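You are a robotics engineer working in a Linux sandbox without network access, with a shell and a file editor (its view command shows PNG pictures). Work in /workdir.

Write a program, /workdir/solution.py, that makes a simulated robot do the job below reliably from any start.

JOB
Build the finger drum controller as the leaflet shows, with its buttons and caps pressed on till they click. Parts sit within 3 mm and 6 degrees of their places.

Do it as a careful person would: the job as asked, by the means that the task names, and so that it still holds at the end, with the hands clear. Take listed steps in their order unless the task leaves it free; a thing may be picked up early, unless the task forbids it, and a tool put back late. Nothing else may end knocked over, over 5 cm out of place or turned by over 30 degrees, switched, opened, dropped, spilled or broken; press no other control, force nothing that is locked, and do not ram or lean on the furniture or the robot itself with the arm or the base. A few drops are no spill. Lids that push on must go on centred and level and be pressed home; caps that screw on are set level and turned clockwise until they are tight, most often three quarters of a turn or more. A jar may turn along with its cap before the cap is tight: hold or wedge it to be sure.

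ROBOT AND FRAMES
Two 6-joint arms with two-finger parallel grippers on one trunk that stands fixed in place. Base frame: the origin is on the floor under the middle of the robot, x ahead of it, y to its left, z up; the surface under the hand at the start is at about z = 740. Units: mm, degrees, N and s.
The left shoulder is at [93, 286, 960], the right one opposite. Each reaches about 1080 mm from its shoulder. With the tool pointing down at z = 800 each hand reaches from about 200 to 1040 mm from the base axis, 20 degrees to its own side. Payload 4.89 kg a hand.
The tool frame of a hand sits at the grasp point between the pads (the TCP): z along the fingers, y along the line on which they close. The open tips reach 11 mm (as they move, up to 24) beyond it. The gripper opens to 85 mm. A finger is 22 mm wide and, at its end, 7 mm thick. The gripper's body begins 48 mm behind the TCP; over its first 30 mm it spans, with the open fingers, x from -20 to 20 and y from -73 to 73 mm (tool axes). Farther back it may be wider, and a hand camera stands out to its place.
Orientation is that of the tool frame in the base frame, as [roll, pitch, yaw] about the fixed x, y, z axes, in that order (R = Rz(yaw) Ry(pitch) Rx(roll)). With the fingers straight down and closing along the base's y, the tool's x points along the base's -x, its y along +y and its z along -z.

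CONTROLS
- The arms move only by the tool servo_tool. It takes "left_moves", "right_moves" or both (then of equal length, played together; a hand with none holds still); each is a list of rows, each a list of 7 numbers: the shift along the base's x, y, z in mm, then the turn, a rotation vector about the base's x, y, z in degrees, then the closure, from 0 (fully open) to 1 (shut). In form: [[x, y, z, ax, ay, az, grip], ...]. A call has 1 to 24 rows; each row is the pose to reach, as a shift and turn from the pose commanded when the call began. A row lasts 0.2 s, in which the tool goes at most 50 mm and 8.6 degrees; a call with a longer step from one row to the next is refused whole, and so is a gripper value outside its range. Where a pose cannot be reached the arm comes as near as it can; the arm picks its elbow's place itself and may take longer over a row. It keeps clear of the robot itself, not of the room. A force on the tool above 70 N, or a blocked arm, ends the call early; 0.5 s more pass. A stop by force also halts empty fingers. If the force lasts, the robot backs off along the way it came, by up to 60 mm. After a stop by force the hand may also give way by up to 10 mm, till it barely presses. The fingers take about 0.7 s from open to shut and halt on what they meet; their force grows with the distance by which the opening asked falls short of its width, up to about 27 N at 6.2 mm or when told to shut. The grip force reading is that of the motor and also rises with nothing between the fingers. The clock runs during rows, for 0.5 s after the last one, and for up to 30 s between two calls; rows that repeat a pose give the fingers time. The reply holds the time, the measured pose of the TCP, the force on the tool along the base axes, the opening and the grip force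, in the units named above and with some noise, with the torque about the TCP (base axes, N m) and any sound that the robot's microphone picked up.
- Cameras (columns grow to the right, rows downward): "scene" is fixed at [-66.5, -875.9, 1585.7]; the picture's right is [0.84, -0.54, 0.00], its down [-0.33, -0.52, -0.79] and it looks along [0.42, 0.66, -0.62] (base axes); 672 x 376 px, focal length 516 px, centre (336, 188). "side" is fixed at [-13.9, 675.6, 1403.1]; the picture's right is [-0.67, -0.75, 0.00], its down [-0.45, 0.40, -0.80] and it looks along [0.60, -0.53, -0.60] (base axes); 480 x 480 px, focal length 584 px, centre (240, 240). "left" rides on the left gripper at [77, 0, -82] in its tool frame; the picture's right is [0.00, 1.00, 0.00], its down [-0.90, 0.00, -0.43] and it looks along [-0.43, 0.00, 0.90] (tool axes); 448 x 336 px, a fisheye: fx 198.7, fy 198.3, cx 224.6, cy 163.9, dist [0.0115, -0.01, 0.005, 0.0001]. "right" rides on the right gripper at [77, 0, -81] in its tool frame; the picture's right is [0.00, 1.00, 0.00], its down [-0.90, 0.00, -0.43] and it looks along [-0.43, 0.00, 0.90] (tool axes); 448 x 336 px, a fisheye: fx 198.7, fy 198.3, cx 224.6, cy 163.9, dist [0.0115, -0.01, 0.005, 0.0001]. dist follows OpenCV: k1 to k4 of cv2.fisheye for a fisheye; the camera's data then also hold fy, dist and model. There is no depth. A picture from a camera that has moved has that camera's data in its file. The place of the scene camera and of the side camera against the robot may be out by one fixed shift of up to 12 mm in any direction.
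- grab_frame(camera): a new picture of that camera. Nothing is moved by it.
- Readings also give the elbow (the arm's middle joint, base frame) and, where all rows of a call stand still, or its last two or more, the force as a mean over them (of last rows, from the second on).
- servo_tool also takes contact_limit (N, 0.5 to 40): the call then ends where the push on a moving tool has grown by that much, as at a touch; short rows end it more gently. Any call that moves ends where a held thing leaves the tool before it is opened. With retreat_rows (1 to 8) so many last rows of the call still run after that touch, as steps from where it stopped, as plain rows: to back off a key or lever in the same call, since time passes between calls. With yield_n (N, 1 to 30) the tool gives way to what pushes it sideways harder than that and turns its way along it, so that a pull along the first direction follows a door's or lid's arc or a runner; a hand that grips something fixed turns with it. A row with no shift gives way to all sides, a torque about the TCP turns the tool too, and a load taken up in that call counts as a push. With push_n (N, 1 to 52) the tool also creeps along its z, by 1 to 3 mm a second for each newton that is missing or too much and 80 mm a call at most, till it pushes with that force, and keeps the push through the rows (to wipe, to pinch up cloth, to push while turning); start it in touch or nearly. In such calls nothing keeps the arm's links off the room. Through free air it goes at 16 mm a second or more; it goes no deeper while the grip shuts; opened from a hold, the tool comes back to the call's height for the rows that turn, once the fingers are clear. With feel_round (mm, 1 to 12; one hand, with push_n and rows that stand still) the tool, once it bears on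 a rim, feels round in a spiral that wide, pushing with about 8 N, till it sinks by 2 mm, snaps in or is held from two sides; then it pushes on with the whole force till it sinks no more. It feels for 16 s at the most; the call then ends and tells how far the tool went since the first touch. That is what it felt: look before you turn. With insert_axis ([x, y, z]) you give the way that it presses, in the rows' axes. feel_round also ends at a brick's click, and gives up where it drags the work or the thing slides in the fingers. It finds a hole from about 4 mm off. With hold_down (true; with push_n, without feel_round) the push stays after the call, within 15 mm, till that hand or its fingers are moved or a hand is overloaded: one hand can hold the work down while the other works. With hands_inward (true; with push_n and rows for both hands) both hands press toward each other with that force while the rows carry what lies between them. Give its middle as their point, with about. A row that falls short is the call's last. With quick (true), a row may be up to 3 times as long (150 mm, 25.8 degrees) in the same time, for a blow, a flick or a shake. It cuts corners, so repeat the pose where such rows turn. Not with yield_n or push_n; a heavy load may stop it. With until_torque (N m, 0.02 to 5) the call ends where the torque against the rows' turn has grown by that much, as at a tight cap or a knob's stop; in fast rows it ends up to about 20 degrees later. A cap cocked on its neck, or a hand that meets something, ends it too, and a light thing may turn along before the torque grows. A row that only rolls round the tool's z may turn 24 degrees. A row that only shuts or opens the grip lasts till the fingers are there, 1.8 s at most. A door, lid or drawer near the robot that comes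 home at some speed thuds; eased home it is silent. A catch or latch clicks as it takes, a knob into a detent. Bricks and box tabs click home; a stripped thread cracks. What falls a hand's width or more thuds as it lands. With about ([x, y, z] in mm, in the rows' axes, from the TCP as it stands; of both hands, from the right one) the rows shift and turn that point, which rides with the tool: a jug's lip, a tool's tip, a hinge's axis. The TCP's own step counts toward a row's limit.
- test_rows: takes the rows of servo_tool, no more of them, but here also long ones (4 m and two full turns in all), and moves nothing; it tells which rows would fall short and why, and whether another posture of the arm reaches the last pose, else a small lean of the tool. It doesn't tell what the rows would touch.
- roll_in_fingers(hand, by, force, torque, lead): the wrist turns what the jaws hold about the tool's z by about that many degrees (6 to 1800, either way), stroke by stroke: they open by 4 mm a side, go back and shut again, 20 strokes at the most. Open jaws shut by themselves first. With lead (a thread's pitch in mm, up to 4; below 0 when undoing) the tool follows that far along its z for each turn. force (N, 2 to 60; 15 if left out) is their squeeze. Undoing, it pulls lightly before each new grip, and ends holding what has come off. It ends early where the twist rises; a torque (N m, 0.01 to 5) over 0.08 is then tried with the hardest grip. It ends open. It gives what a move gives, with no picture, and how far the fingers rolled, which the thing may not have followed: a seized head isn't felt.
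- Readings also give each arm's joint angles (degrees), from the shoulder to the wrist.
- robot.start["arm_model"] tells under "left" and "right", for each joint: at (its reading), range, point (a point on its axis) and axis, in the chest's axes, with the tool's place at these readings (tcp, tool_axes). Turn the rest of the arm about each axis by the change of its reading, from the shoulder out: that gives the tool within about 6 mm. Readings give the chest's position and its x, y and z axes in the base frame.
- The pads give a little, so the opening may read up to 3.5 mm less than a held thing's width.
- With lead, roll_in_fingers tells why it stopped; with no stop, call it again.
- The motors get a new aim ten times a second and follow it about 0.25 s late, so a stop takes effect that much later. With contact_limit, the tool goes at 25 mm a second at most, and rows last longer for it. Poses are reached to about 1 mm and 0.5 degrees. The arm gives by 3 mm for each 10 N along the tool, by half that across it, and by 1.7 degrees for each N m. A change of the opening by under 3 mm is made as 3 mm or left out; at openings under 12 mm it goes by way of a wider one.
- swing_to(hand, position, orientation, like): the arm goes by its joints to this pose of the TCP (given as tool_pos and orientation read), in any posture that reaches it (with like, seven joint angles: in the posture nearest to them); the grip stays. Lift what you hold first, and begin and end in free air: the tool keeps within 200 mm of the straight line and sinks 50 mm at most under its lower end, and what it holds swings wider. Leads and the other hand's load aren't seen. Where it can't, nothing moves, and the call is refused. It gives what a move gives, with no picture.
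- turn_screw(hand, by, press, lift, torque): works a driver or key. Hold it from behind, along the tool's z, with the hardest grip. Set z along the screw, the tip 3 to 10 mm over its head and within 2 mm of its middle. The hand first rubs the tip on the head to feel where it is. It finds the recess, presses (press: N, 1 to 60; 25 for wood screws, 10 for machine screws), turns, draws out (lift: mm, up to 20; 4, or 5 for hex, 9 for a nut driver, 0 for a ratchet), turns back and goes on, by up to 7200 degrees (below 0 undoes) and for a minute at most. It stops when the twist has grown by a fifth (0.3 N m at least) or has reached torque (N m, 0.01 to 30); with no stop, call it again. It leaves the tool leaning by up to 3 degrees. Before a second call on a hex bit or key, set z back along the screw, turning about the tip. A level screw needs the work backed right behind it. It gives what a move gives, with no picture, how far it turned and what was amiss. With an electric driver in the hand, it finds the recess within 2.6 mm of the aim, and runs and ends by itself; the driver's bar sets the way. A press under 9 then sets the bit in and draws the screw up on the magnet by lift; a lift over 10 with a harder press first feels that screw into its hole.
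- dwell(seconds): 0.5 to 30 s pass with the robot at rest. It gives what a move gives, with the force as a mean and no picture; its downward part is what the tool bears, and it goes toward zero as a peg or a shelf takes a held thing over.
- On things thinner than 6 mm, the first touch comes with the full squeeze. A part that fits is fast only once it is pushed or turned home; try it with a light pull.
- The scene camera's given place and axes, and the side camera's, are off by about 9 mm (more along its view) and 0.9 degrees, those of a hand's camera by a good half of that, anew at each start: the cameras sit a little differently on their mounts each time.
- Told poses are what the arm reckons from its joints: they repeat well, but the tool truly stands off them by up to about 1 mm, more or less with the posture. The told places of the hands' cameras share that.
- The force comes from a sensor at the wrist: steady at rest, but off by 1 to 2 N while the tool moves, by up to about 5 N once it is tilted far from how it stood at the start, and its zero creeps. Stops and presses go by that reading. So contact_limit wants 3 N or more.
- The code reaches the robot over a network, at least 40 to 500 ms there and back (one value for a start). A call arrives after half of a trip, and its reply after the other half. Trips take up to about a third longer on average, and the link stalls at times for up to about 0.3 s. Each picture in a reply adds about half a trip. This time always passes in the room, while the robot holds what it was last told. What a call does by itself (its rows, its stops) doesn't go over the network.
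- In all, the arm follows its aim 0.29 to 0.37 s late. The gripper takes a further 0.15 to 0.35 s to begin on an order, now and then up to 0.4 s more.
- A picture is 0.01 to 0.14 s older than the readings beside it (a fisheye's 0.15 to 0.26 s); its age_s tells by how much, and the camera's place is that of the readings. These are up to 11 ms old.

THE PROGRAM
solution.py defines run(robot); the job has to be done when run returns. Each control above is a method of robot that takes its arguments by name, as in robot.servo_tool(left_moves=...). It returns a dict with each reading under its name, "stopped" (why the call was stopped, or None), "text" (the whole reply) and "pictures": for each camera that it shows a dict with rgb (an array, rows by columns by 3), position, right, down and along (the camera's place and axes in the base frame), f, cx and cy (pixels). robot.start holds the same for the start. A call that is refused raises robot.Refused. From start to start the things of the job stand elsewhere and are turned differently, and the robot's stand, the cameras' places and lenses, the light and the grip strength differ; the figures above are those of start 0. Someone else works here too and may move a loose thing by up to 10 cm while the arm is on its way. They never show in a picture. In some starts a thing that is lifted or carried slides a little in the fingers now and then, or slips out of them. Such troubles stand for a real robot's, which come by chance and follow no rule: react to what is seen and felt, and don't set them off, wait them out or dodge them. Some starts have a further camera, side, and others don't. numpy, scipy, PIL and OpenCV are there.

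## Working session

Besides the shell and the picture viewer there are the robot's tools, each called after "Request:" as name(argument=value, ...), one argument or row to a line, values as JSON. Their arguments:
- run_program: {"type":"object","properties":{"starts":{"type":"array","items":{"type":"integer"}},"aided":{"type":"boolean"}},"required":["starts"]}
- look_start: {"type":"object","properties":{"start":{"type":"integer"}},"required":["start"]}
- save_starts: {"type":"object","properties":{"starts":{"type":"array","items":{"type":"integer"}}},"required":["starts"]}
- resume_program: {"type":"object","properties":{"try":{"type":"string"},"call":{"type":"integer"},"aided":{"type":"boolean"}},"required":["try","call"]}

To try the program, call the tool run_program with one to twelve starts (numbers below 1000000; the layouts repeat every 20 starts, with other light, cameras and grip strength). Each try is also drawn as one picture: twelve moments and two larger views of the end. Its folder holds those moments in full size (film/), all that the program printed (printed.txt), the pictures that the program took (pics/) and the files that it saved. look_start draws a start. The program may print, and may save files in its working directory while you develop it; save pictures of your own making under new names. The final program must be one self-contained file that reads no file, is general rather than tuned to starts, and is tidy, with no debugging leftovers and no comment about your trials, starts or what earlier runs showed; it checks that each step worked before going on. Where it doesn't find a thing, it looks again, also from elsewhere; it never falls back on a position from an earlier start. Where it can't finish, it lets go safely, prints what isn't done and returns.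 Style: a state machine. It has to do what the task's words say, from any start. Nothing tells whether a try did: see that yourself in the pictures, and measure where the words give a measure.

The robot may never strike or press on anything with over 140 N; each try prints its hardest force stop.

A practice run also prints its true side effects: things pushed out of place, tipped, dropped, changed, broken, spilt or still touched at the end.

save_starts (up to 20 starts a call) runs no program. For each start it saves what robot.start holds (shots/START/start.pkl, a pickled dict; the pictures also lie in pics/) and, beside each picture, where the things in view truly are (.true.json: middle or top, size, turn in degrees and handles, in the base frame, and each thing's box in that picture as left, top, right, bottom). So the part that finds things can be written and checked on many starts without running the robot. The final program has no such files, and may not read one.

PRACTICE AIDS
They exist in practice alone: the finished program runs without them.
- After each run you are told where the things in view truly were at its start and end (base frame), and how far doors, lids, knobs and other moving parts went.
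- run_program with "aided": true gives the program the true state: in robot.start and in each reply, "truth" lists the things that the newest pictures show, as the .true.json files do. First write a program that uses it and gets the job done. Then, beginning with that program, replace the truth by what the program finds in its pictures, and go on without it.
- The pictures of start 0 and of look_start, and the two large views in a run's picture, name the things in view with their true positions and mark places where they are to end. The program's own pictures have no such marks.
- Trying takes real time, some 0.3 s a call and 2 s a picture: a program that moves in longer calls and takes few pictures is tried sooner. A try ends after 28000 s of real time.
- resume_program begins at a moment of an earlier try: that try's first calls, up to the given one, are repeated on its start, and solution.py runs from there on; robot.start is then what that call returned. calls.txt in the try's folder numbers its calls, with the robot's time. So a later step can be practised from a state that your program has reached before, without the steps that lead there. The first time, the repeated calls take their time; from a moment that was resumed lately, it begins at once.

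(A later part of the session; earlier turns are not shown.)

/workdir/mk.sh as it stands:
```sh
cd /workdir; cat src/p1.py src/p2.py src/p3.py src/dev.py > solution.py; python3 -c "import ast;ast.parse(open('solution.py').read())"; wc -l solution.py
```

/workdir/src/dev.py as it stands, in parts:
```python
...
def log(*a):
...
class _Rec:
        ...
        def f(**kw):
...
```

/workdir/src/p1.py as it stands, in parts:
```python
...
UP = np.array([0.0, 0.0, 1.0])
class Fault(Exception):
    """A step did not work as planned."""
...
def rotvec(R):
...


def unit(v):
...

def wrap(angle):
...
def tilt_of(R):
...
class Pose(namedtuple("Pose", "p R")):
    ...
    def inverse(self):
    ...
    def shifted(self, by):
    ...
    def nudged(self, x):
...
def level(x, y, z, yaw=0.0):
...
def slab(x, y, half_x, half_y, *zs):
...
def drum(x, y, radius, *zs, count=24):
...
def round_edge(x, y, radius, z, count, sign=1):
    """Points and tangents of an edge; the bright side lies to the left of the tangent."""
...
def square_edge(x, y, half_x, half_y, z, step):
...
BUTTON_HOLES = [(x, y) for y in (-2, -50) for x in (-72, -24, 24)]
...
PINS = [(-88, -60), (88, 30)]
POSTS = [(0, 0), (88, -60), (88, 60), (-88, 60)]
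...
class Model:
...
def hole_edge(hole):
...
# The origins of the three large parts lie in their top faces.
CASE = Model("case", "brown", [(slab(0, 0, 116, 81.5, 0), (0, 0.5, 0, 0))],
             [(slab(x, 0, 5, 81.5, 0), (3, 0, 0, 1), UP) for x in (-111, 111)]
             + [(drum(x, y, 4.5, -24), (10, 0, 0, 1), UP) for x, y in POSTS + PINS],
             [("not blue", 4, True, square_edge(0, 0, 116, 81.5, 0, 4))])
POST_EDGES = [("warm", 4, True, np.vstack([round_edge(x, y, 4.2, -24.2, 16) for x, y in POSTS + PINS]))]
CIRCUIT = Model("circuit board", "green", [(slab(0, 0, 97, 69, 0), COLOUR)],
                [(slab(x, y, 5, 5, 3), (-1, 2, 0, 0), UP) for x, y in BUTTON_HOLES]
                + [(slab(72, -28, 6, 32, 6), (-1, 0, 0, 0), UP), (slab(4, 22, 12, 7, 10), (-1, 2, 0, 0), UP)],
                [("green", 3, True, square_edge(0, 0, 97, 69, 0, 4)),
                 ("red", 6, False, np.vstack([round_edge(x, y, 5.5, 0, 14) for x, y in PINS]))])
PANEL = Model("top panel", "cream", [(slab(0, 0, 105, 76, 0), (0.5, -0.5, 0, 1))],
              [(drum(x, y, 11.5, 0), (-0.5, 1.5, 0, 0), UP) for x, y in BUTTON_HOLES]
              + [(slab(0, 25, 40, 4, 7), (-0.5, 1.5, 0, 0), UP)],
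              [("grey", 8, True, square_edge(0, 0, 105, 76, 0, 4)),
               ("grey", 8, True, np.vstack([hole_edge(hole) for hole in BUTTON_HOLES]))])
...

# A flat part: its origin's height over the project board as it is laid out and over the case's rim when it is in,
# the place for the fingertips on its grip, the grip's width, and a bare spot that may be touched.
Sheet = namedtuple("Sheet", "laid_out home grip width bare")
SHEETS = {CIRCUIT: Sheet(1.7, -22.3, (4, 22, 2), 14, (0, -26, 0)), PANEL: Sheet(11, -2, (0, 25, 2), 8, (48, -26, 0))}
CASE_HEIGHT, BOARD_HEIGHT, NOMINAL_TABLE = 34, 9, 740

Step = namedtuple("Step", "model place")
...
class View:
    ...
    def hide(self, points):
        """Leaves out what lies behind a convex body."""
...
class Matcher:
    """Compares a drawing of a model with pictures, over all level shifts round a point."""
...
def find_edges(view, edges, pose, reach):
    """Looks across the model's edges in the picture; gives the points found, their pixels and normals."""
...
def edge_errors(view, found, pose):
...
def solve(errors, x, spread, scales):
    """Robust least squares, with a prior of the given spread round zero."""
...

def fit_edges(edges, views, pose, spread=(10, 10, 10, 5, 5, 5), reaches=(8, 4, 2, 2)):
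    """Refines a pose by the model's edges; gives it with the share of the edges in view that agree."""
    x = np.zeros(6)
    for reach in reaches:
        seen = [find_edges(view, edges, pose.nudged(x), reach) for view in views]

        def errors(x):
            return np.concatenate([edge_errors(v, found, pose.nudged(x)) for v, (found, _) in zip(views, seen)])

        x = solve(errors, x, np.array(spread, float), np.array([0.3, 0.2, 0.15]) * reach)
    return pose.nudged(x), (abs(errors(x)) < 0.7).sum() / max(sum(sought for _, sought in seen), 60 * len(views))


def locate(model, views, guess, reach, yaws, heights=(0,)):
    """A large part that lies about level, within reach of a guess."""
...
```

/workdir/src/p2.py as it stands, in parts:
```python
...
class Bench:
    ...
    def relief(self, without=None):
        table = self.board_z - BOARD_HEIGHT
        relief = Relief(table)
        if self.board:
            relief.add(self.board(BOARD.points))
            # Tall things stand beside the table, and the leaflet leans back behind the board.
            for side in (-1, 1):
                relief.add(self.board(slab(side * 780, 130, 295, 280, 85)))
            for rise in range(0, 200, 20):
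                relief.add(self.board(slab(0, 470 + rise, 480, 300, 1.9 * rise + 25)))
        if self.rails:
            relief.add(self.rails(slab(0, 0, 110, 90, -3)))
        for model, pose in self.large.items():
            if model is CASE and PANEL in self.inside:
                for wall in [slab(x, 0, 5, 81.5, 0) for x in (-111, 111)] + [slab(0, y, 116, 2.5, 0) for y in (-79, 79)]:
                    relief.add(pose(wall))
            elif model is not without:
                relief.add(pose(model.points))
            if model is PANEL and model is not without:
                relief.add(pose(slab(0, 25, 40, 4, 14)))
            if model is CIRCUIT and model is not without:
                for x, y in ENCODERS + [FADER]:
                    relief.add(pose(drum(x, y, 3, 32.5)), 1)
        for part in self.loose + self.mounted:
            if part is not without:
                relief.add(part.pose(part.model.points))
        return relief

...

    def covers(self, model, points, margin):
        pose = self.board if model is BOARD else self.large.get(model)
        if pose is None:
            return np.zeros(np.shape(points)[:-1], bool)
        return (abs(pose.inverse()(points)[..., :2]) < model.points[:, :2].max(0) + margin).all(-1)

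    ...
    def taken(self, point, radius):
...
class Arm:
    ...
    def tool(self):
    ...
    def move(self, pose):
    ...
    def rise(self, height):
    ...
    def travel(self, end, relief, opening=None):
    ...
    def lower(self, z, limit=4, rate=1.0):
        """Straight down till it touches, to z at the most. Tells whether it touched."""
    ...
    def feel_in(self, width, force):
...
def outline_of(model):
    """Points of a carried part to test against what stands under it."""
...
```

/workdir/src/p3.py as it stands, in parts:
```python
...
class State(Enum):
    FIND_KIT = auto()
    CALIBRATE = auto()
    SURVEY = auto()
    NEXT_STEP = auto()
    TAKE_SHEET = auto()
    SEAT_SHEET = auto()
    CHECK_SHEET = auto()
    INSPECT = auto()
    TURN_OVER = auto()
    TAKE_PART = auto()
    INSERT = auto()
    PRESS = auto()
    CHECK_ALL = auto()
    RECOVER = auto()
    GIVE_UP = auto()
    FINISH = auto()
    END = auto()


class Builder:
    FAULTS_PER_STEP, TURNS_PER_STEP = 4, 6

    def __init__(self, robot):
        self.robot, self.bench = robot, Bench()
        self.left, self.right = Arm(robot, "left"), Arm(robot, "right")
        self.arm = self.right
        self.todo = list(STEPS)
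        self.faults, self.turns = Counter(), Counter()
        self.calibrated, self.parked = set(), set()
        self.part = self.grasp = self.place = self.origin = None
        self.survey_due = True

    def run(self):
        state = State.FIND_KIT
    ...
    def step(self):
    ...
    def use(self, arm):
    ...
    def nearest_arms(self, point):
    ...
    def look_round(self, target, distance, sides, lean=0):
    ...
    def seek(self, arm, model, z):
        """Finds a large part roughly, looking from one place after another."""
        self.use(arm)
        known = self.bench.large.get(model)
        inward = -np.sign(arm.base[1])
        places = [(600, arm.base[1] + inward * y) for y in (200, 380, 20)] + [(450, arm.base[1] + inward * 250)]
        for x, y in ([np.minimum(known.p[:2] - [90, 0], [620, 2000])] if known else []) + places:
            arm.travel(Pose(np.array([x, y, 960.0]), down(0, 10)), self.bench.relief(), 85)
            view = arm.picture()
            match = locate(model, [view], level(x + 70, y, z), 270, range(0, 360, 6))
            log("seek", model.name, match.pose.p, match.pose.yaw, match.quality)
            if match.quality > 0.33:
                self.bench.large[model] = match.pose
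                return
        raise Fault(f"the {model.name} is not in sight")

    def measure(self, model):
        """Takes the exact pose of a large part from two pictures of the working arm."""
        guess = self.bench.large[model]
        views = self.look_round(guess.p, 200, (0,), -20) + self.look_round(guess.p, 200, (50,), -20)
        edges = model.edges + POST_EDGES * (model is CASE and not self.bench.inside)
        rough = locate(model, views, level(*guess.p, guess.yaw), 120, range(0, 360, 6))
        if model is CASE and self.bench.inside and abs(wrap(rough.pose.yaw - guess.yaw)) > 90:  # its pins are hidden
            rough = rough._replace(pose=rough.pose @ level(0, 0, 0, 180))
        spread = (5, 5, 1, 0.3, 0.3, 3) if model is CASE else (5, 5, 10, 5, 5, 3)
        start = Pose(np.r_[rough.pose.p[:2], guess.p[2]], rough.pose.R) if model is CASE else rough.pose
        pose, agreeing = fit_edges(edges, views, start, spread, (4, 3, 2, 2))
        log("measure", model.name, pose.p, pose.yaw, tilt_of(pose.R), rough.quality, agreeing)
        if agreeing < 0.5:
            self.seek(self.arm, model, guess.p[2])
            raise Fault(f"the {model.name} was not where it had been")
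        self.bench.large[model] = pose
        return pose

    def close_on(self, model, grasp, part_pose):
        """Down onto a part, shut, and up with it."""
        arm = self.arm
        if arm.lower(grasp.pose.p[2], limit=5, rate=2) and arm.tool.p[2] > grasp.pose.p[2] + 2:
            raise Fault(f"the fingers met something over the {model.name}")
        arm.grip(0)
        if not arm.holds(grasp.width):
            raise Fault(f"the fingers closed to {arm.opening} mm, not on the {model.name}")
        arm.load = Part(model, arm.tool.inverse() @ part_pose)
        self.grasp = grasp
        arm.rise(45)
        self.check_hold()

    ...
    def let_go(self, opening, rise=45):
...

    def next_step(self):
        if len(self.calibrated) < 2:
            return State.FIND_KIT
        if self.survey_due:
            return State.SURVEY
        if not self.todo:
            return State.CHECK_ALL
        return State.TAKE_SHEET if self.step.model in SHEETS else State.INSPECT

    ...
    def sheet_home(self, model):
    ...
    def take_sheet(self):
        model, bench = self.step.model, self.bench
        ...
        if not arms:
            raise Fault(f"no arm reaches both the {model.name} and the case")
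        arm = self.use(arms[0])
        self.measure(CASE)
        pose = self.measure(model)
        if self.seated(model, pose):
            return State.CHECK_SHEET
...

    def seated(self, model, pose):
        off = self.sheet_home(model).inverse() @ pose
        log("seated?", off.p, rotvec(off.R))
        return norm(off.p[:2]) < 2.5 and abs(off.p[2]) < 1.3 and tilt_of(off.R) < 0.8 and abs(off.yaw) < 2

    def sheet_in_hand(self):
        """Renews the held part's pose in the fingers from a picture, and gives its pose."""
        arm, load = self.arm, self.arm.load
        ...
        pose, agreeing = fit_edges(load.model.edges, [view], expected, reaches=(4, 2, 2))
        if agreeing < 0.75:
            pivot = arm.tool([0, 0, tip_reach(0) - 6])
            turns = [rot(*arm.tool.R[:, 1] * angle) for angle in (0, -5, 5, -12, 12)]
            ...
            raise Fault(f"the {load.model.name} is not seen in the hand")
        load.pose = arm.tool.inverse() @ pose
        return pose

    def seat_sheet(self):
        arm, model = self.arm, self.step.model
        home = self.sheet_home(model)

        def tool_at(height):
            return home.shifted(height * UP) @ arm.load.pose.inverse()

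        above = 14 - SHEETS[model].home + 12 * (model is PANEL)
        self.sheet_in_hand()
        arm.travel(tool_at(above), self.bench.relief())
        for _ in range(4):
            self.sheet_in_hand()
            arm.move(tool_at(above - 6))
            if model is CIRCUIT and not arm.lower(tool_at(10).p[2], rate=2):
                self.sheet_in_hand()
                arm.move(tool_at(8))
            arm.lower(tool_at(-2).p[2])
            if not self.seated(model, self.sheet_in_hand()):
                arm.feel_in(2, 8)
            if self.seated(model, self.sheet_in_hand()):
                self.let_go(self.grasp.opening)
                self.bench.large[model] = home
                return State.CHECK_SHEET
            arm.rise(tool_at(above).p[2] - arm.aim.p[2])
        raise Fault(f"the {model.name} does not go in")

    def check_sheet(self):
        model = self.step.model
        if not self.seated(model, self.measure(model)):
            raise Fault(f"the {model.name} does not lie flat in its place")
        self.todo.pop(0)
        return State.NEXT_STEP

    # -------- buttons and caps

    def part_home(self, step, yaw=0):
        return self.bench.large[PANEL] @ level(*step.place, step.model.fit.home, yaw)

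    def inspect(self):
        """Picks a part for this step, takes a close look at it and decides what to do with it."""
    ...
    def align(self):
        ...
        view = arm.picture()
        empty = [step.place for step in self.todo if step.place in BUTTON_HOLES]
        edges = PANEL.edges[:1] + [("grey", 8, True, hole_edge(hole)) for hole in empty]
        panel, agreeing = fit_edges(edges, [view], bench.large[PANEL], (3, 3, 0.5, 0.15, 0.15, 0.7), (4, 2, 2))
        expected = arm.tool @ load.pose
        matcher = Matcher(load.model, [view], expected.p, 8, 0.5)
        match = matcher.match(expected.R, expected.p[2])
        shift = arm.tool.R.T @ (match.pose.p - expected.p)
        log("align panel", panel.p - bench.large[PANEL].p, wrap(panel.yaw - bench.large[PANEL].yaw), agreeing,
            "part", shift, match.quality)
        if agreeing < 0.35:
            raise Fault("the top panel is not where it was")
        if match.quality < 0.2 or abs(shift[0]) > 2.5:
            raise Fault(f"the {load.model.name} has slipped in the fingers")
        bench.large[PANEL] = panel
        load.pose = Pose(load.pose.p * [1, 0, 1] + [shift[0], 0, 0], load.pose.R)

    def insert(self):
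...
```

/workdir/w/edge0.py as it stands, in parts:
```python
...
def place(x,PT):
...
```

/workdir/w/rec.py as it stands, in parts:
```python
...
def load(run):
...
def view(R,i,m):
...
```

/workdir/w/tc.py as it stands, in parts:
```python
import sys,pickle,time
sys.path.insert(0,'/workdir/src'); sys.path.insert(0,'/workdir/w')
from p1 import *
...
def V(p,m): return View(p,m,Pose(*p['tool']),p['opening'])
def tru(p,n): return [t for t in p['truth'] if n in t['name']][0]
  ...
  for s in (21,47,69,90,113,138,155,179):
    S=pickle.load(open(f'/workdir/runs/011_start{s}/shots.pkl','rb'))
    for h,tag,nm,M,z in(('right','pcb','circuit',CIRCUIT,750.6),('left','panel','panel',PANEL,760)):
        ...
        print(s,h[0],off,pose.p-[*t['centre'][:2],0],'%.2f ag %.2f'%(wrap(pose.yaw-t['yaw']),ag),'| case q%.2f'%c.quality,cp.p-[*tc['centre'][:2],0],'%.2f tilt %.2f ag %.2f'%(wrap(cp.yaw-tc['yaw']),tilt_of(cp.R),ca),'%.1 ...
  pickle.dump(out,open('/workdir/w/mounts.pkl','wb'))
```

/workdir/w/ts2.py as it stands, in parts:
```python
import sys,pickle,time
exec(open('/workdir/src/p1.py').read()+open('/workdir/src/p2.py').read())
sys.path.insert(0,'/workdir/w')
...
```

View /workdir/w/m.png

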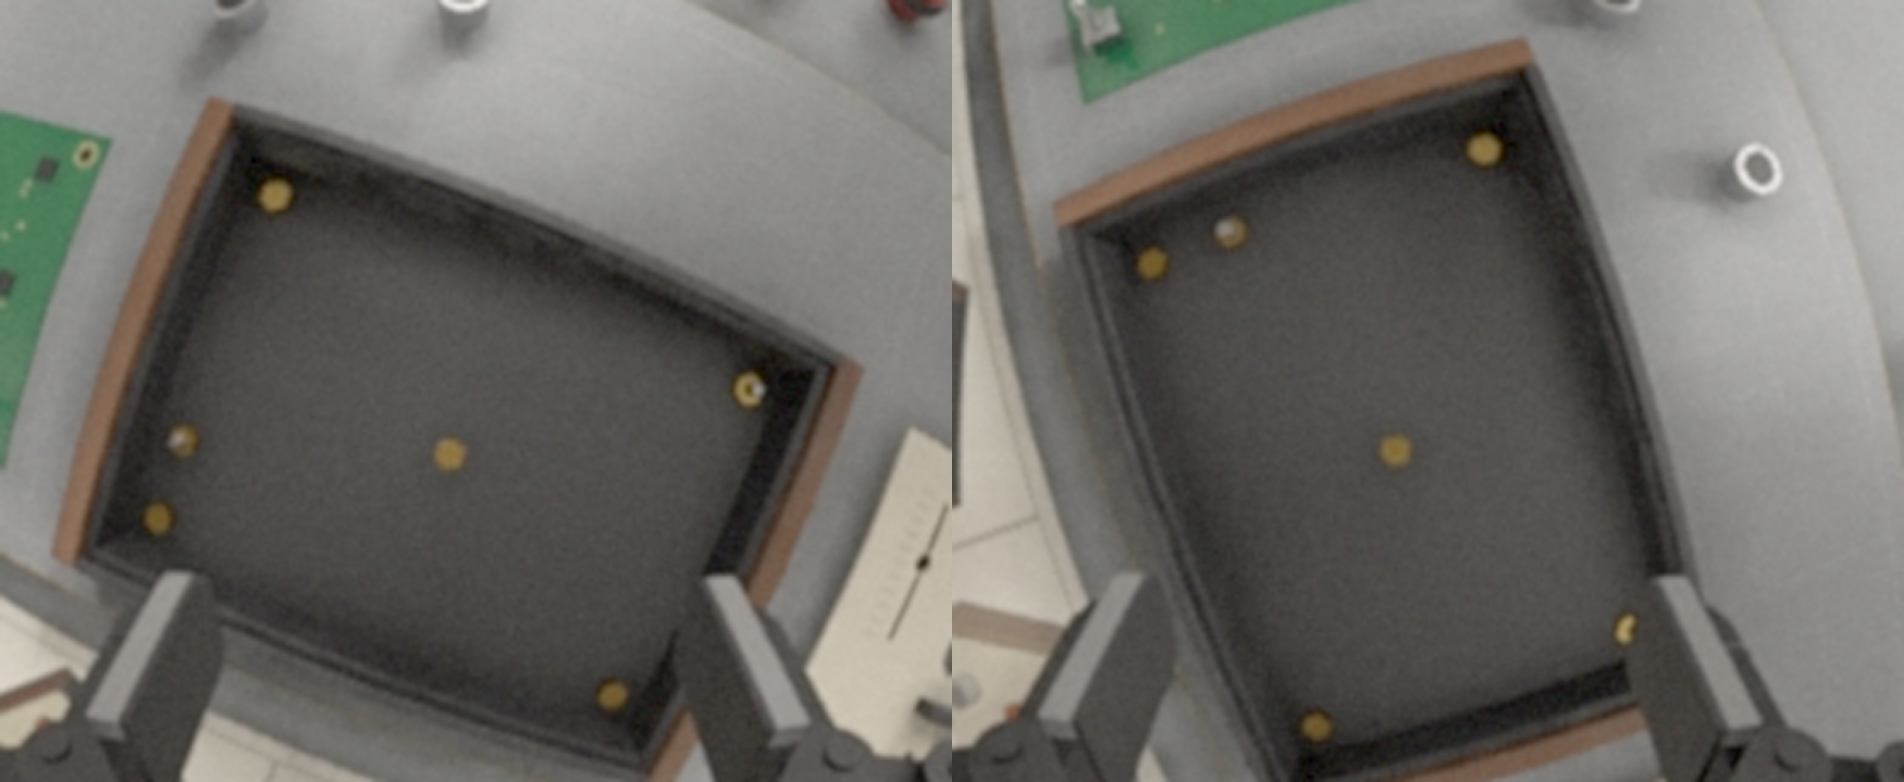

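```bash
cd /workdir && sed -i 's/750.6/750.6/' w/tc.py && OMP_NUM_THREADS=1 python3 w/tc.py && cat > w/ba3.py <<'E'
import sys,pickle,time
sys.path.insert(0,'/workdir/src'); sys.path.insert(0,'/workdir/w')
from p1 import *
from tc import V,tru
M=pickle.load(open('/workdir/w/mounts.pkl','rb'))
def line(a,b,n):
    a,b=np.array(a,float),np.array(b,float)
    return np.array([[*(a+(b-a)*(i+.5)/n),*unit(b-a)] for i in range(n)])
def both(e): return np.vstack([e,e*[-1,-1,1,-1,-1,1]])
G={'outer':("warm",3,True,both(line((116,-78,0),(116,78,0),36))),
   'inner':("warm",3,False,both(line((106,74,-2),(106,-74,-2),36))),
   'ends':("warm",3,True,both(np.vstack([line((108,-81.5,0),(114,-81.5,0),4),line((114,81.5,0),(108,81.5,0),4)]))),
   'wall':("not blue",3,True,both(line((-100,-80.5,-1),(100,-80.5,-1),48))),
   'posts':("warm",4,True,np.vstack([round_edge(x, y, 4.2, -24.2, 16) for x, y in POSTS]))}
sets=[]
for s in (21,47,69,90,113,138,155,179):
    S=pickle.load(open(f'/workdir/runs/011_start{s}/shots.pkl','rb'))
    for h in('right','left'):
        cv=[V(p,M[s,h]) for p in S if p['tag']=='case' and p['hand']==h]; tc=tru([p for p in S if p['tag']=='case'][0],'case')
        if len(cv)<2: continue
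        pose=level(*tc['centre'][:2],783,tc['yaw'])
        pose,_=fit_edges(list(G.values()),cv,pose,(10,10,10,.3,.3,5))
        seen=[{k:find_edges(v,[g],pose,2) for k,g in G.items()} for v in cv]
        sets.append((cv,pose,seen,tc)); print(s,h,len(cv),[np.round(pose.inverse()(v.camera.p)) for v in cv],{k:(sum(len(d[k][0]) for d in seen),int(sum(d[k][1] for d in seen))) for k in G})
def mod(k,f,d):
    p=f.copy()
    if k=='outer': p[:,0]+=np.sign(p[:,0])*d[0]
    if k=='inner': p[:,0]+=np.sign(p[:,0])*d[1]; p[:,2]+=d[2]
    if k=='ends': p[:,1]+=np.sign(p[:,1])*d[3]
    if k=='wall': p[:,1]+=np.sign(p[:,1])*d[4]; p[:,2]+=d[5]
    if k=='posts':
        C=np.array(POSTS); c=C[norm(p[:,None,:2]-C,axis=2).argmin(1)]; p[:,:2]+=unit(p[:,:2]-c)*d[6]; p[:,2]+=d[7]
    return p
def errors(x,split=False):
    out={k:[] for k in G}
    for (cv,pose,seen,_),y in zip(sets,x[8:].reshape(-1,6)):
        for v,d in zip(cv,seen):
            for k in G: out[k].append(edge_errors(v,mod(k,d[k][0],x),pose.nudged(y)))
    return {k:np.concatenate(v) for k,v in out.items()} if split else np.concatenate(sum(out.values(),[]))
sp=np.r_[[3.]*8,[5,5,5,.3,.3,3]*len(sets)]
x=solve(errors,np.zeros(len(sp)),sp,(1,.5,.3,.3))
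print(x[:8],{k:round(float(np.median(abs(e))),2) for k,e in errors(x,True).items()})
for (cv,pose,seen,tc),y in zip(sets,x[8:].reshape(-1,6)):
    p=pose.nudged(y); print(p.p-[*tc['centre'][:2],0],round(wrap(p.yaw-tc['yaw']),2),round(tilt_of(p.R),2))
E
OMP_NUM_THREADS=1 python3 w/ba3.py
```

```text
21 r [ 4.2   1.05  9.5  -0.17  0.4   0.11] [ -0.32   0.17 750.6 ] -0.10 ag 0.95 | case q0.70 [  0.64   0.3  782.16] -0.40 tilt 0.06 ag 0.86 4.3s
21 l [ 7.49  3.22  4.62  0.3  -0.12 -0.17] [  0.2    0.33 759.99] 0.14 ag 0.98 | case q0.58 [ -0.05   0.02 782.19] -0.08 tilt 0.28 ag 0.72 4.5s
47 r [ 0.31  6.42  8.24  0.5  -0.16 -0.1 ] [  0.29  -0.61 750.58] -0.20 ag 0.93 | case q0.58 [  0.81  -0.46 782.12] -0.46 tilt 0.36 ag 0.82 4.2s
47 l [ 1.86 -0.85  2.23  0.32  0.11  0.76] [  0.41  -0.56 760.  ] -0.18 ag 1.00 | case q0.62 [  1.65  -1.2  784.06] -0.57 tilt 1.07 ag 0.76 4.4s
69 r [-4.39  2.46  0.42  0.08 -0.31 -0.32] [ -0.16   0.71 750.6 ] 0.45 ag 0.95 | case q0.66 [ -0.54   0.8  782.07] 0.46 tilt 0.28 ag 0.80 4.1s
69 l [-2.44 -0.38 -1.49  0.07  0.38  0.19] [ -0.88   0.09 759.99] 0.08 ag 1.00 | case q0.59 [ -0.76   0.2  782.26] 0.06 tilt 0.30 ag 0.75 4.4s
90 r [ 1.06  0.68  3.62 -0.23 -0.3  -0.5 ] [ -0.78  -0.1  750.59] -0.04 ag 0.97 | case q0.67 [ -0.41  -0.29 782.13] -0.09 tilt 0.09 ag 0.77 4.1s
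90 l [ 0.15 -1.86  4.82  0.07  0.44  0.3 ] [ -0.05  -0.07 759.98] -0.14 ag 0.99 | case q0.63 [ -0.46  -0.29 782.19] -0.19 tilt 0.35 ag 0.92 4.5s
113 r [ 4.83 -0.23 15.52  0.    0.4   0.42] [ -0.07   0.03 750.59] -0.14 ag 0.94 | case q0.69 [  0.44   0.16 781.63] -0.20 tilt 0.21 ag 0.90 3.9s
113 l [ 1.44  3.25 -2.52 -0.22  0.18 -0.15] [  0.65   0.41 760.  ] -0.11 ag 1.00 | case q0.56 [  0.81   0.6  782.47] -0.21 tilt 0.35 ag 0.85 4.4s
138 r [ 1.01  3.05 -6.25 -0.12 -0.18  0.01] [  0.35   0.35 750.6 ] -0.65 ag 0.97 | case q0.69 [  0.36   0.49 781.82] -0.63 tilt 0.17 ag 0.90 4.0s
138 l [ 1.69 -3.57 -3.83  0.17  0.04  0.1 ] [  0.31   0.26 759.99] -0.39 ag 1.00 | case q0.60 [  0.65   0.22 782.54] -0.42 tilt 0.19 ag 0.86 4.4s
155 r [ 5.5   1.67  0.73 -0.43  0.34  0.12] [  0.23   0.51 750.59] 0.17 ag 0.93 | case q0.66 [  0.57   0.69 781.85] 0.10 tilt 0.13 ag 0.78 4.1s
155 l [ 2.62  1.47  2.46 -0.27  0.28  0.39] [  0.36   0.35 759.99] 0.30 ag 1.00 | case q0.54 [  0.28   0.34 782.46] 0.22 tilt 0.33 ag 0.74 4.5s
179 r [ 1.86 -1.82 10.28 -0.49 -0.39 -0.08] [ -0.42  -0.03 750.6 ] -0.01 ag 0.96 | case q0.69 [ -0.01  -0.35 781.83] -0.04 tilt 0.25 ag 0.79 4.2s
179 l [ 5.47 -0.76 -0.91 -0.15  0.23  0.31] [  0.84  -0.33 759.99] -0.07 ag 0.98 | case q0.58 [  0.64  -0.1  782.83] -0.11 tilt 0.40 ag 0.77 4.6s
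21 right 2 [array([  6., -35., 183.]), array([ 39.,   8., 182.])] {'outer': (95, 95), 'inner': (104, 104), 'ends': (20, 20), 'wall': (149, 150), 'posts': (69, 69)}
47 right 2 [array([ 35.,   0., 182.]), array([ 35.,   0., 182.])] {'outer': (72, 72), 'inner': (72, 72), 'ends': (16, 16), 'wall': (116, 116), 'posts': (76, 76)}
69 right 2 [array([ 24., -40., 189.]), array([ 27., -42., 189.])] {'outer': (117, 118), 'inner': (111, 111), 'ends': (16, 16), 'wall': (149, 150), 'posts': (51, 51)}
90 right 2 [array([ -4., -41., 190.]), array([ 36.,  -3., 190.])] {'outer': (97, 98), 'inner': (95, 95), 'ends': (16, 16), 'wall': (148, 148), 'posts': (55, 55)}
113 right 2 [array([ -6., -34., 177.]), array([  7., -38., 176.])] {'outer': (114, 119), 'inner': (111, 112), 'ends': (20, 20), 'wall': (165, 168), 'posts': (60, 60)}
138 right 2 [array([ 36., -37., 193.]), array([ 38., -39., 193.])] {'outer': (112, 112), 'inner': (113, 113), 'ends': (16, 16), 'wall': (132, 144), 'posts': (54, 56)}
155 right 2 [array([ -6., -40., 192.]), array([ 38.,  -6., 193.])] {'outer': (95, 95), 'inner': (94, 94), 'ends': (16, 16), 'wall': (130, 139), 'posts': (58, 58)}
179 right 2 [array([ -3., -40., 182.]), array([ 10., -43., 182.])] {'outer': (121, 122), 'inner': (115, 115), 'ends': (20, 20), 'wall': (166, 166), 'posts': (57, 57)}
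[-0.94 -0.7   1.46 -0.4   0.46  0.83  0.11  0.17] {'outer': 0.11, 'inner': 0.12, 'ends': 0.16, 'wall': 0.14, 'posts': 0.16}
[  0.35   0.34 783.1 ] -0.3 0.16
[  0.28  -0.69 783.46] -0.42 0.21
[ -0.92   0.35 782.9 ] 0.42 0.49
[ -0.7   -0.58 782.58] -0.22 0.81
[  0.14   0.22 782.86] -0.22 0.2
[  0.05   0.46 783.12] -0.62 0.15
[  0.33   0.63 782.75] 0.12 0.47
[ -0.31  -0.56 782.65] -0.11 0.37
```

```bash
cd /workdir && cat > w/sub.py <<'E'
p1,p2,p3='/workdir/src/p1.py','/workdir/src/p2.py','/workdir/src/p3.py'
def sub(f,a,b):
    s=open(f).read(); assert s.count(a)==1,(f,a,s.count(a)); open(f,'w').write(s.replace(a,b))
def between(f,a,b,new):
    s=open(f).read(); assert s.count(a)==1,(a,s.count(a)); i=s.index(a); j=s.index(b,i+1); open(f,'w').write(s[:i]+new+s[j:])
E
python3 - <<'E'
import sys; sys.path.insert(0,'w')
from sub import *
between(p1,'CASE = Model(','POST_EDGES','''RIM = square_edge(0, 0, 115, 81, 0, 4)
CASE = Model("case", "brown", [(slab(0, 0, 115, 81, 0), (0, 0.5, 0, 0))],
             [(slab(x, 0, 5, 81, 0), (3, 0, 0, 1), UP) for x in (-110, 110)]
             + [(drum(x, y, 4.5, -24), (10, 0, 0, 1), UP) for x, y in POSTS + PINS],
             [("warm", 3, True, RIM[abs(RIM[:, 0]) > 106]), ("not blue", 3, True, RIM[abs(RIM[:, 0]) < 102])])
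''')
sub(p1,'round_edge(x, y, 4.2, -24.2, 16) for x, y in POSTS + PINS','round_edge(x, y, 4.3, -24, 16) for x, y in POSTS')
sub(p2,'''[slab(x, 0, 5, 81.5, 0) for x in (-111, 111)] + [slab(0, y, 116, 2.5, 0) for y in (-79, 79)]''','''[slab(x, 0, 5, 81, 0) for x in (-110, 110)] + [slab(0, y, 115, 2, 0) for y in (-79, 79)]''')
E
sh mk.sh; python3 w/tg.py
```

```text
1517 solution.py
[ 1.74 -1.46  0.51 -1.03  0.06 -0.53] [ 641.88 -137.19  749.8 ] 0.9408740359897172
[637.1  124.62 782.44] -89.85812014373478 0.3291942570228123 0.8571428571428571
   62 [ 642.   -137.44  749.87] [ 0.12 -0.24  0.07] [ 0.03  0.26 -0.04] 0.99 case [0. 0. 0.] 0.0 0.0 [[638.0, 125.0, 766.0]]
   67 [ 641.1  -136.84  794.57] [-0.97  0.44 -0.32] [ 0.15  0.5  -0.12] 0.9 case [0. 0. 0.] 0.0 0.0 [[638.0, 125.0, 766.0]]
   69 [637.04 124.07 795.6 ] [-1.29 -0.29  0.02] [ 0.03  0.44 -0.06] 0.87 case [-0.35 -0.21 -0.  ] 0.11 0.89 [[638.0, 125.0, 766.0]]
   72 [637.82 125.48 768.31] [-1.37  0.03 -0.07] [-0.01  0.5  -0.08] 0.81 case [ 0.15  0.06 -0.  ] 0.02 0.8 [[638.0, 125.0, 766.0]]
   75 [637.53 124.68 759.79] [-1.46  0.02 -0.4 ] [-0.16  0.35 -0.15] 0.72 case [-0.24 -0.03 -0.  ] 0.07 0.78 [[638.0, 125.0, 766.0]]
   77 [638.95 124.91 759.92] [-0.9   0.26  2.22] [0.52 0.03 0.23] 0.71 case [ 0.81  0.63 -0.  ] -0.16 0.81 [[639.0, 125.0, 766.0]]
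   82 [637.79 125.1  768.59] [-1.03 -0.09  1.69] [ 0.5  -0.07  0.11] 0.8 case [ 1.52  0.19 -0.  ] -0.23 0.73 [[639.0, 125.0, 766.0]]
   85 [638.3  125.3  759.83] [-1.07 -0.    1.87] [ 0.48  0.07 -0.05] 0.71 case [ 1.22  0.16 -0.  ] -0.19 0.74 [[639.0, 125.0, 766.0]]
   87 [638.88 125.4  759.48] [-1.27 -0.27  1.62] [ 0.4  -0.07 -0.24] 0.68 case [ 1.59  0.38 -0.  ] -0.14 0.62 [[639.0, 125.0, 766.0]]
   92 [638.02 125.03 768.2 ] [-1.12  0.2   2.03] [ 0.34  0.18 -0.26] 0.81 case [ 1.    0.08 -0.  ] -0.17 0.85 [[639.0, 125.0, 766.0]]
   95 [638.56 124.63 759.6 ] [-0.82 -0.17  1.66] [ 0.25  0.1  -0.22] 0.71 case [ 1.49  0.12 -0.  ] -0.17 0.67 [[639.0, 125.0, 766.0]]
   97 [638.25 124.23 759.86] [-1.   -0.34  2.02] [0.53 0.24 0.23] 0.73 case [ 0.7  -0.38 -0.  ] -0.29 0.76 [[639.0, 124.0, 766.0]]
   102 [637.66 125.73 768.33] [-1.39 -0.38  2.32] [0.58 0.43 0.01] 0.81 case [ 0.53 -0.39 -0.01] -0.28 0.82 [[639.0, 124.0, 766.0]]
   105 [637.97 124.83 765.22] [-1.29 -0.27  2.18] [ 0.36  0.58 -0.03] 0.78 case [ 0.41 -0.39 -0.  ] -0.22 0.81 [[639.0, 124.0, 766.0]]
   107 [637.79 124.74 759.73] [-1.2   0.03  1.93] [ 0.29  0.11 -0.86] 0.74 case [ 0.17 -0.39 -0.  ] 0.0 0.63 [[638.0, 124.0, 766.0]]
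```

```bash
cd /workdir && python3 - <<'E'
import sys; sys.path.insert(0,'w')
from sub import *
between(p3,'    def measure(self, model):','    def close_on','''    def look_down_on(self, model):
        return self.look_round(self.bench.large[model].p, 200, (0, 50), -20)

    def measure(self, model, views):
        """Finds a large part near where it was, and takes its exact pose."""
        bench, guess = self.bench, self.bench.large[model]
        edges = bench.edges(model)
        spread = (5, 5, 1, 0.003, 0.003, 3) if model is CASE else (5, 5, 10, 5, 5, 3)
        pose, agreeing = fit_edges(edges, views, guess, spread, (6, 3, 2, 2))
        if agreeing < 0.7 or norm(pose.p - guess.p) > 3 or model is CASE and not bench.inside:
            rough = locate(model, views, level(*guess.p, guess.yaw), 120, range(0, 360, 6)).pose
            if model is CASE:
                pins_hidden = bench.inside and abs(wrap(rough.yaw - guess.yaw)) > 90
                rough = level(*rough.p[:2], guess.p[2], rough.yaw + 180 * bool(pins_hidden))
            pose, agreeing = fit_edges(edges, views, rough, spread, (4, 3, 2, 2))
        log("measure", model.name, pose.p, pose.yaw, tilt_of(pose.R), agreeing)
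        if agreeing < 0.5:
            self.seek(self.arm, model, guess.p[2])
            raise Fault(f"the {model.name} was not where it had been")
        bench.place(model, pose)
        return pose

''')
sub(p3,'''                self.bench.large[model] = match.pose
                return''','''                self.bench.place(model, match.pose)
                return''')
sub(p3,'''        self.measure(CASE)
        pose = self.measure(model)
''','''        self.measure(CASE, self.look_down_on(CASE))
        pose = self.measure(model, self.look_down_on(model))
''')
between(p3,'    def seated(self','    def sheet_in_hand','''    def seated(self, model, pose):
        off = self.sheet_home(model).inverse() @ pose
        log("seated?", off.p, rotvec(off.R))
        return norm(off.p[:2]) < 2.5 and abs(off.p[2]) < 1.5 and tilt_of(off.R) < 1 and abs(off.yaw) < 2

''')
sub(p3,'''        """Renews the held part's pose in the fingers from a picture, and gives its pose."""''','''        """From one picture, renews the held part's pose in the fingers and, close to it, the case's."""''')
sub(p3,'''        if agreeing < 0.75:
            pivot''','''        if agreeing < 0.65:
            pivot''')
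sub(p3,'''        load.pose = arm.tool.inverse() @ pose
        return pose
''','''        load.pose = arm.tool.inverse() @ pose
        if norm(pose.p - self.sheet_home(load.model).p) < 13:
            view.hide(pose(outline_of(load.model) + 3 * UP))
            case, agreeing = fit_edges(CASE.edges, [view], self.bench.large[CASE], FLAT_SPREAD, (4, 2, 2))
            log("   case", case.p - self.bench.large[CASE].p, case.yaw - self.bench.large[CASE].yaw, agreeing)
            if agreeing > 0.6:
                self.bench.place(CASE, case)
        return pose
''')
between(p3,'    def seat_sheet(self','    # -------- buttons','''    def seat_sheet(self):
        arm, model = self.arm, self.step.model
        above = SHEETS[model].entry + 12

        def tool_at(height):
            return self.sheet_home(model).shifted(height * UP) @ arm.load.pose.inverse()

        self.sheet_in_hand()
        arm.travel(tool_at(above), self.bench.relief())
        for _ in range(4):
            self.sheet_in_hand()
            arm.move(tool_at(above - 6))
            if not arm.lower(tool_at(11).p[2], rate=2):
                self.sheet_in_hand()
                arm.move(tool_at(9))
                arm.lower(tool_at(-2).p[2])
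            pose = self.sheet_in_hand()
            if not self.seated(model, pose):
                arm.feel_in(2, 8)
                pose = self.sheet_in_hand()
            if self.seated(model, pose):
                self.let_go(self.grasp.opening)
                self.bench.large[model] = pose
                return State.CHECK_SHEET
            arm.rise(tool_at(above).p[2] - arm.aim.p[2])
        raise Fault(f"the {model.name} does not go in")

    def check_sheet(self):
        model = self.step.model
        views = self.look_down_on(CASE)
        self.measure(CASE, views)
        if not self.seated(model, self.measure(model, views)):
            raise Fault(f"the {model.name} does not lie flat in its place")
        home, pose = self.sheet_home(model), self.bench.large[model]
        self.bench.large[model] = level(*pose.p[:2], (home.p[2] + pose.p[2]) / 2, pose.yaw)
        self.todo.pop(0)
        return State.NEXT_STEP

''')
sub(p1,'''over the case's rim when it is in,
# the place for the fingertips on its grip, the grip's width, and a bare spot that may be touched.
Sheet = namedtuple("Sheet", "laid_out home grip width bare")
SHEETS = {CIRCUIT: Sheet(1.7, -22.3, (4, 22, 2), 14, (0, -26, 0)), PANEL: Sheet(11, -2, (0, 25, 2), 8, (48, -26, 0))}''','''over the case's rim when it is in,
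# how high over that it can first meet something, the place for the fingertips on its grip, the grip's width, and a
# bare spot that may be touched.
Sheet = namedtuple("Sheet", "laid_out home entry grip width bare")
SHEETS = {CIRCUIT: Sheet(1.7, -22.3, 24, (3, 22, 2), 14, (0, -26, 0)),
          PANEL: Sheet(11, -2, 16, (0, 25, 2), 8, (48, -26, 0))}''')
sub(p1,'''def fit_edges(''','''FLAT_SPREAD = (3, 3, 0.01, 0.003, 0.003, 1)


def fit_edges(''')
sub(p2,'''    def covers(self''','''    def place(self, model, pose):
        """Notes a large part's pose; the case takes along what is in it."""
        if model is CASE and model in self.large:
            change = pose @ self.large[CASE].inverse()
            change = Pose(change.p * [1, 1, 0], change.R)
            self.large.update({sheet: change @ self.large[sheet] for sheet in self.inside})
            for part in self.mounted:
                part.pose = change @ part.pose
        self.large[model] = pose

    def edges(self, model):
        """A large part's edges that show at this stage of the work."""
        if model is PANEL:
            empty = [hole for hole in BUTTON_HOLES if not self.taken(self.large[PANEL]([*hole, 0]), 20)]
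            return PANEL.edges[:1] + [("grey", 8, True, hole_edge(hole)) for hole in empty]
        return model.edges + POST_EDGES * (model is CASE and not self.inside)

    def covers(self''')
sub(p3,'''        empty = [step.place for step in self.todo if step.place in BUTTON_HOLES]
        edges = PANEL.edges[:1] + [("grey", 8, True, hole_edge(hole)) for hole in empty]
        panel, agreeing = fit_edges(edges, [view], bench.large[PANEL], (3, 3, 0.5, 0.15, 0.15, 0.7), (4, 2, 2))
        expected = arm.tool @ load.pose
        matcher = Matcher(load.model, [view], expected.p, 8, 0.5)
        match = matcher.match(expected.R, expected.p[2])
''','''        expected = arm.tool @ load.pose
        match = Matcher(load.model, [view], expected.p, 8, 0.5).match(expected.R, expected.p[2])
        view.hide(expected(load.model.points))
        panel, agreeing = fit_edges(bench.edges(PANEL), [view], bench.large[PANEL], (3, 3, 0.5, 0.02, 0.02, 0.7), (6, 3, 2, 2))
''')
sub(p3,'''            raise Fault("the top panel is not where it was")''','''            self.case_due = True
            raise Fault("the top panel is not where it was")''')
sub(p3,'''        bench.large[PANEL] = panel
''','''        panel = level(*panel.p, panel.yaw)
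        bench.place(CASE, panel @ bench.large[PANEL].inverse() @ bench.large[CASE])
''')
sub(p3,'''        self.survey_due = True

    def run''','''        self.survey_due, self.case_due = True, False

    def run''')
sub(p3,'''        if self.survey_due:
            return State.SURVEY
''','''        if self.case_due:
            return State.FIND_CASE
        if self.survey_due:
            return State.SURVEY
''')
sub(p3,'''    def next_step(self):''','''    def find_case(self):
        self.use(self.nearest_arms(self.bench.large[CASE].p)[0])
        self.measure(CASE, self.look_round(self.bench.large[CASE].p, 240, (0, 50), -20))
        self.case_due = False
        return State.NEXT_STEP

    def next_step(self):''')
sub(p3,'''    NEXT_STEP = auto()''','''    FIND_CASE = auto()
    NEXT_STEP = auto()''')
E
grep -n "z error\|def place" src/p2.py; sh mk.sh
```

```text
83:    def place(self, model, pose):
1563 solution.py
```

```bash
cd /workdir && python3 - <<'E'
import sys; sys.path.insert(0,'w')
from sub import *
sub(p2,'''            change = Pose(change.p * [1, 1, 0], change.R)
''','')
sub(p3,'FAULTS_PER_STEP, TURNS_PER_STEP = 4, 6','FAULTS_PER_STEP, TURNS_PER_STEP = 2, 5')
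E
sh mk.sh
```

```text
1562 solution.py
```

Request:
run_program(
  starts=[23,24,25],
  aided=true,
)

```text
start 23: the program ran to its end; ended at 397 s after 160 calls; force stops 0; side effects: none; picture: runs/015_start23/film.png
truly, at the start (base frame, mm): controller case middle [638.0, 125.0, 766.0], turned -90.0 degrees; green circuit board middle [643.0, -137.0, 766.0], turned -90.0 degrees; cream top panel middle [638.0, 390.0, 765.0], turned -90.0 degrees; red arcade button middle [366.0, 240.0, 753.0], turned 41.0 degrees; yellow arcade button middle [380.0, 449.0, 753.0], turned -145.0 degrees; blue arcade button middle [300.0, 274.0, 753.0], turned -173.0 degrees; blue arcade button middle [367.0, 305.0, 753.0], turned 159.0 degrees; red arcade button middle [490.0, 343.0, 762.0], turned 38.0 degrees; yellow arcade button middle [391.0, 171.0, 753.0], turned -11.0 degrees; silver encoder cap middle [484.0, 68.0, 757.0], turned 134.0 degrees; silver encoder cap middle [511.0, -11.0, 757.0], turned 114.0 degrees; silver encoder cap middle [382.0, -84.0, 748.0], turned 175.0 degrees; silver encoder cap middle [498.0, -192.0, 757.0], turned -76.0 degrees; orange fader cap middle [385.0, -241.0, 747.0], turned 127.0 degrees; teal band t-shirt middle [628.0, 719.0, 776.0], its own corners (two of the hem, then the upper outer ends) [[623.0, 798.0, 745.0], [631.0, 726.0, 745.0], [529.0, 669.0, 745.0], [704.0, 773.0, 745.0]], the middle of its top edge [605.0, 635.0, 749.0], 21% lying open; shirt basket middle [618.0, 722.0, 785.0], turned 180.0 degrees
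truly, at the end (base frame, mm): controller case middle [638.0, 125.0, 766.0], turned -90.0 degrees; green circuit board middle [638.0, 125.0, 776.0], turned -90.0 degrees; cream top panel middle [638.0, 125.0, 786.0], turned -90.0 degrees; red arcade button middle [366.0, 240.0, 753.0], turned 41.0 degrees; yellow arcade button middle [380.0, 449.0, 753.0], turned -145.0 degrees; blue arcade button middle [300.0, 274.0, 753.0], turned -173.0 degrees; blue arcade button middle [367.0, 305.0, 753.0], turned 159.0 degrees; red arcade button middle [636.0, 197.0, 780.0], turned 31.0 degrees; yellow arcade button middle [636.0, 149.0, 780.0], turned -3.0 degrees; silver encoder cap middle [484.0, 68.0, 757.0], turned 134.0 degrees; silver encoder cap middle [511.0, -11.0, 757.0], turned 114.0 degrees; silver encoder cap middle [382.0, -84.0, 748.0], turned 175.0 degrees; silver encoder cap middle [498.0, -192.0, 757.0], turned -76.0 degrees; orange fader cap middle [385.0, -241.0, 747.0], turned 127.0 degrees; cooler power button middle [589.0, -613.0, 760.0], slid to -0.0 (shut 0.0, open 1.0); cooler speed button middle [618.0, -582.0, 760.0], slid to -0.0 (shut 0.0, open 1.0)
truly, parts that move: cooler power button slides from 0 (shut) to 1 (open) mm: -0 at the start, -0 to -0 on the way, -0 at the end; cooler speed button slides from 0 (shut) to 1 (open) mm: -0 at the start, -0 to -0 on the way, -0 at the end; cooler swing button slides from 0 (shut) to 1 (open) mm: -0 at the start, -0 to -0 on the way, -0 at the end; cooler cool button slides from 0 (shut) to 1 (open) mm: -0 at the start, -0 to -0 on the way, -0 at the end
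INSPECT: the left arm finds no place to look from
INSPECT: the left arm finds no place to look from
Not done: blue button, blue button, red button, yellow button, encoder cap, encoder cap, encoder cap, encoder cap, fader cap

start 24: the program ran to its end; ended at 277 s after 134 calls; force stops 0; side effects: none; picture: runs/015_start24/film.png
truly, at the start (base frame, mm): controller case middle [644.0, 48.0, 766.0], turned -90.0 degrees; green circuit board middle [649.0, -214.0, 766.0], turned -90.0 degrees; cream top panel middle [644.0, 313.0, 765.0], turned -90.0 degrees; red arcade button middle [396.0, 113.0, 753.0], turned -110.0 degrees; yellow arcade button middle [491.0, 424.0, 762.0], turned 146.0 degrees; blue arcade button middle [484.0, 325.0, 762.0], turned -35.0 degrees; blue arcade button middle [501.0, 37.0, 762.0], turned -124.0 degrees; red arcade button middle [414.0, 203.0, 753.0], turned 115.0 degrees; yellow arcade button middle [349.0, 242.0, 753.0], turned -115.0 degrees; silver encoder cap middle [360.0, -6.0, 748.0], turned -116.0 degrees; silver encoder cap middle [534.0, -40.0, 757.0], turned -145.0 degrees; silver encoder cap middle [389.0, -244.0, 748.0], turned -77.0 degrees; silver encoder cap middle [470.0, -194.0, 757.0], turned -99.0 degrees; orange fader cap middle [383.0, -332.0, 747.0], turned -127.0 degrees; grey project board middle [599.0, 48.0, 748.0], turned -90.0 degrees; controller leaflet middle [882.0, 25.0, 873.0], turned -90.0 degrees
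truly, at the end (base frame, mm): controller case middle [644.0, 48.0, 766.0], turned -90.0 degrees; green circuit board middle [644.0, 48.0, 776.0], turned -90.0 degrees; cream top panel middle [645.0, 47.0, 786.0], turned -90.0 degrees; red arcade button middle [396.0, 113.0, 753.0], turned -110.0 degrees; yellow arcade button middle [491.0, 424.0, 762.0], turned 146.0 degrees; blue arcade button middle [484.0, 325.0, 762.0], turned -35.0 degrees; blue arcade button middle [501.0, 37.0, 762.0], turned -124.0 degrees; red arcade button middle [643.0, 119.0, 780.0], turned 122.0 degrees; yellow arcade button middle [349.0, 242.0, 753.0], turned -115.0 degrees; silver encoder cap middle [360.0, -6.0, 748.0], turned -116.0 degrees; silver encoder cap middle [534.0, -40.0, 757.0], turned -145.0 degrees; silver encoder cap middle [389.0, -244.0, 748.0], turned -77.0 degrees; silver encoder cap middle [470.0, -194.0, 757.0], turned -99.0 degrees; orange fader cap middle [383.0, -332.0, 747.0], turned -127.0 degrees; teal band t-shirt middle [628.0, 619.0, 776.0], its own corners (two of the hem, then the upper outer ends) [[623.0, 698.0, 745.0], [631.0, 626.0, 745.0], [529.0, 569.0, 745.0], [704.0, 673.0, 745.0]], the middle of its top edge [604.0, 535.0, 749.0], 21% lying open; shirt basket middle [618.0, 622.0, 785.0], turned 180.0 degrees
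truly, parts that move: cooler speed button slides from 0 (shut) to 1 (open) mm: -0 at the start, -0 to -0 on the way, -0 at the end; cooler power button slides from 0 (shut) to 1 (open) mm: -0 at the start, -0 to -0 on the way, -0 at the end; cooler swing button slides from 0 (shut) to 1 (open) mm: -0 at the start, -0 to -0 on the way, -0 at the end
INSPECT: the left arm finds no place to look from
INSPECT: the left arm finds no place to look from
Not done: yellow button, blue button, blue button, red button, yellow button, encoder cap, encoder cap, encoder cap, encoder cap, fader cap

start 25: the program ran to its end; ended at 458 s after 226 calls; force stops 0; side effects: none; picture: runs/015_start25/film.png
truly, at the start (base frame, mm): controller case middle [738.0, 25.0, 766.0], turned -90.0 degrees; green circuit board middle [743.0, -237.0, 766.0], turned -90.0 degrees; cream top panel middle [738.0, 290.0, 765.0], turned -90.0 degrees; red arcade button middle [426.0, 144.0, 753.0], turned 33.0 degrees; yellow arcade button middle [394.0, 368.0, 753.0], turned 146.0 degrees; blue arcade button middle [543.0, 308.0, 762.0], turned -161.0 degrees; blue arcade button middle [542.0, 151.0, 762.0], turned 0.0 degrees; red arcade button middle [598.0, 183.0, 762.0], turned 168.0 degrees; yellow arcade button middle [578.0, 102.0, 762.0], turned -2.0 degrees; silver encoder cap middle [588.0, -26.0, 757.0], turned 38.0 degrees; silver encoder cap middle [485.0, -144.0, 748.0], turned 143.0 degrees; silver encoder cap middle [561.0, -168.0, 757.0], turned -23.0 degrees; silver encoder cap middle [477.0, -235.0, 748.0], turned 11.0 degrees; orange fader cap middle [580.0, -349.0, 756.0], turned 28.0 degrees; grey project board middle [693.0, 25.0, 748.0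], turned -90.0 degrees
truly, at the end (base frame, mm): controller case middle [738.0, 25.0, 766.0], turned -90.0 degrees; green circuit board middle [738.0, 25.0, 776.0], turned -90.0 degrees; cream top panel middle [738.0, 25.0, 786.0], turned -90.0 degrees; red arcade button middle [688.0, 49.0, 780.0], turned 45.0 degrees; yellow arcade button middle [394.0, 368.0, 753.0], turned 146.0 degrees; blue arcade button middle [688.0, 97.0, 780.0], turned -160.0 degrees; blue arcade button middle [736.0, 1.0, 780.0], turned 14.0 degrees; red arcade button middle [736.0, 97.0, 780.0], turned -176.0 degrees; yellow arcade button middle [736.0, 49.0, 780.0], turned 17.0 degrees; silver encoder cap middle [588.0, -26.0, 757.0], turned 38.0 degrees; silver encoder cap middle [485.0, -144.0, 748.0], turned 143.0 degrees; silver encoder cap middle [561.0, -168.0, 757.0], turned -23.0 degrees; silver encoder cap middle [477.0, -235.0, 748.0], turned 11.0 degrees; orange fader cap middle [580.0, -349.0, 756.0], turned 28.0 degrees; shirt basket middle [718.0, 622.0, 785.0], turned 180.0 degrees; cooler speed button middle [718.0, -682.0, 760.0], slid to -0.0 (shut 0.0, open 1.0)
truly, parts that move: cooler power button slides from 0 (shut) to 1 (open) mm: -0 at the start, -0 to -0 on the way, -0 at the end; cooler swing button slides from 0 (shut) to 1 (open) mm: -0 at the start, -0 to -0 on the way, -0 at the end; cooler speed button slides from 0 (shut) to 1 (open) mm: -0 at the start, -0 to -0 on the way, -0 at the end
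INSPECT: the left arm finds no place to look from
INSPECT: the left arm finds no place to look from
Not done: yellow button, encoder cap, encoder cap, encoder cap, encoder cap, fader cap
```

```bash
cd /workdir; ls runs | tail -4
```

```text
014_start23
015_start23
015_start24
015_start25
```

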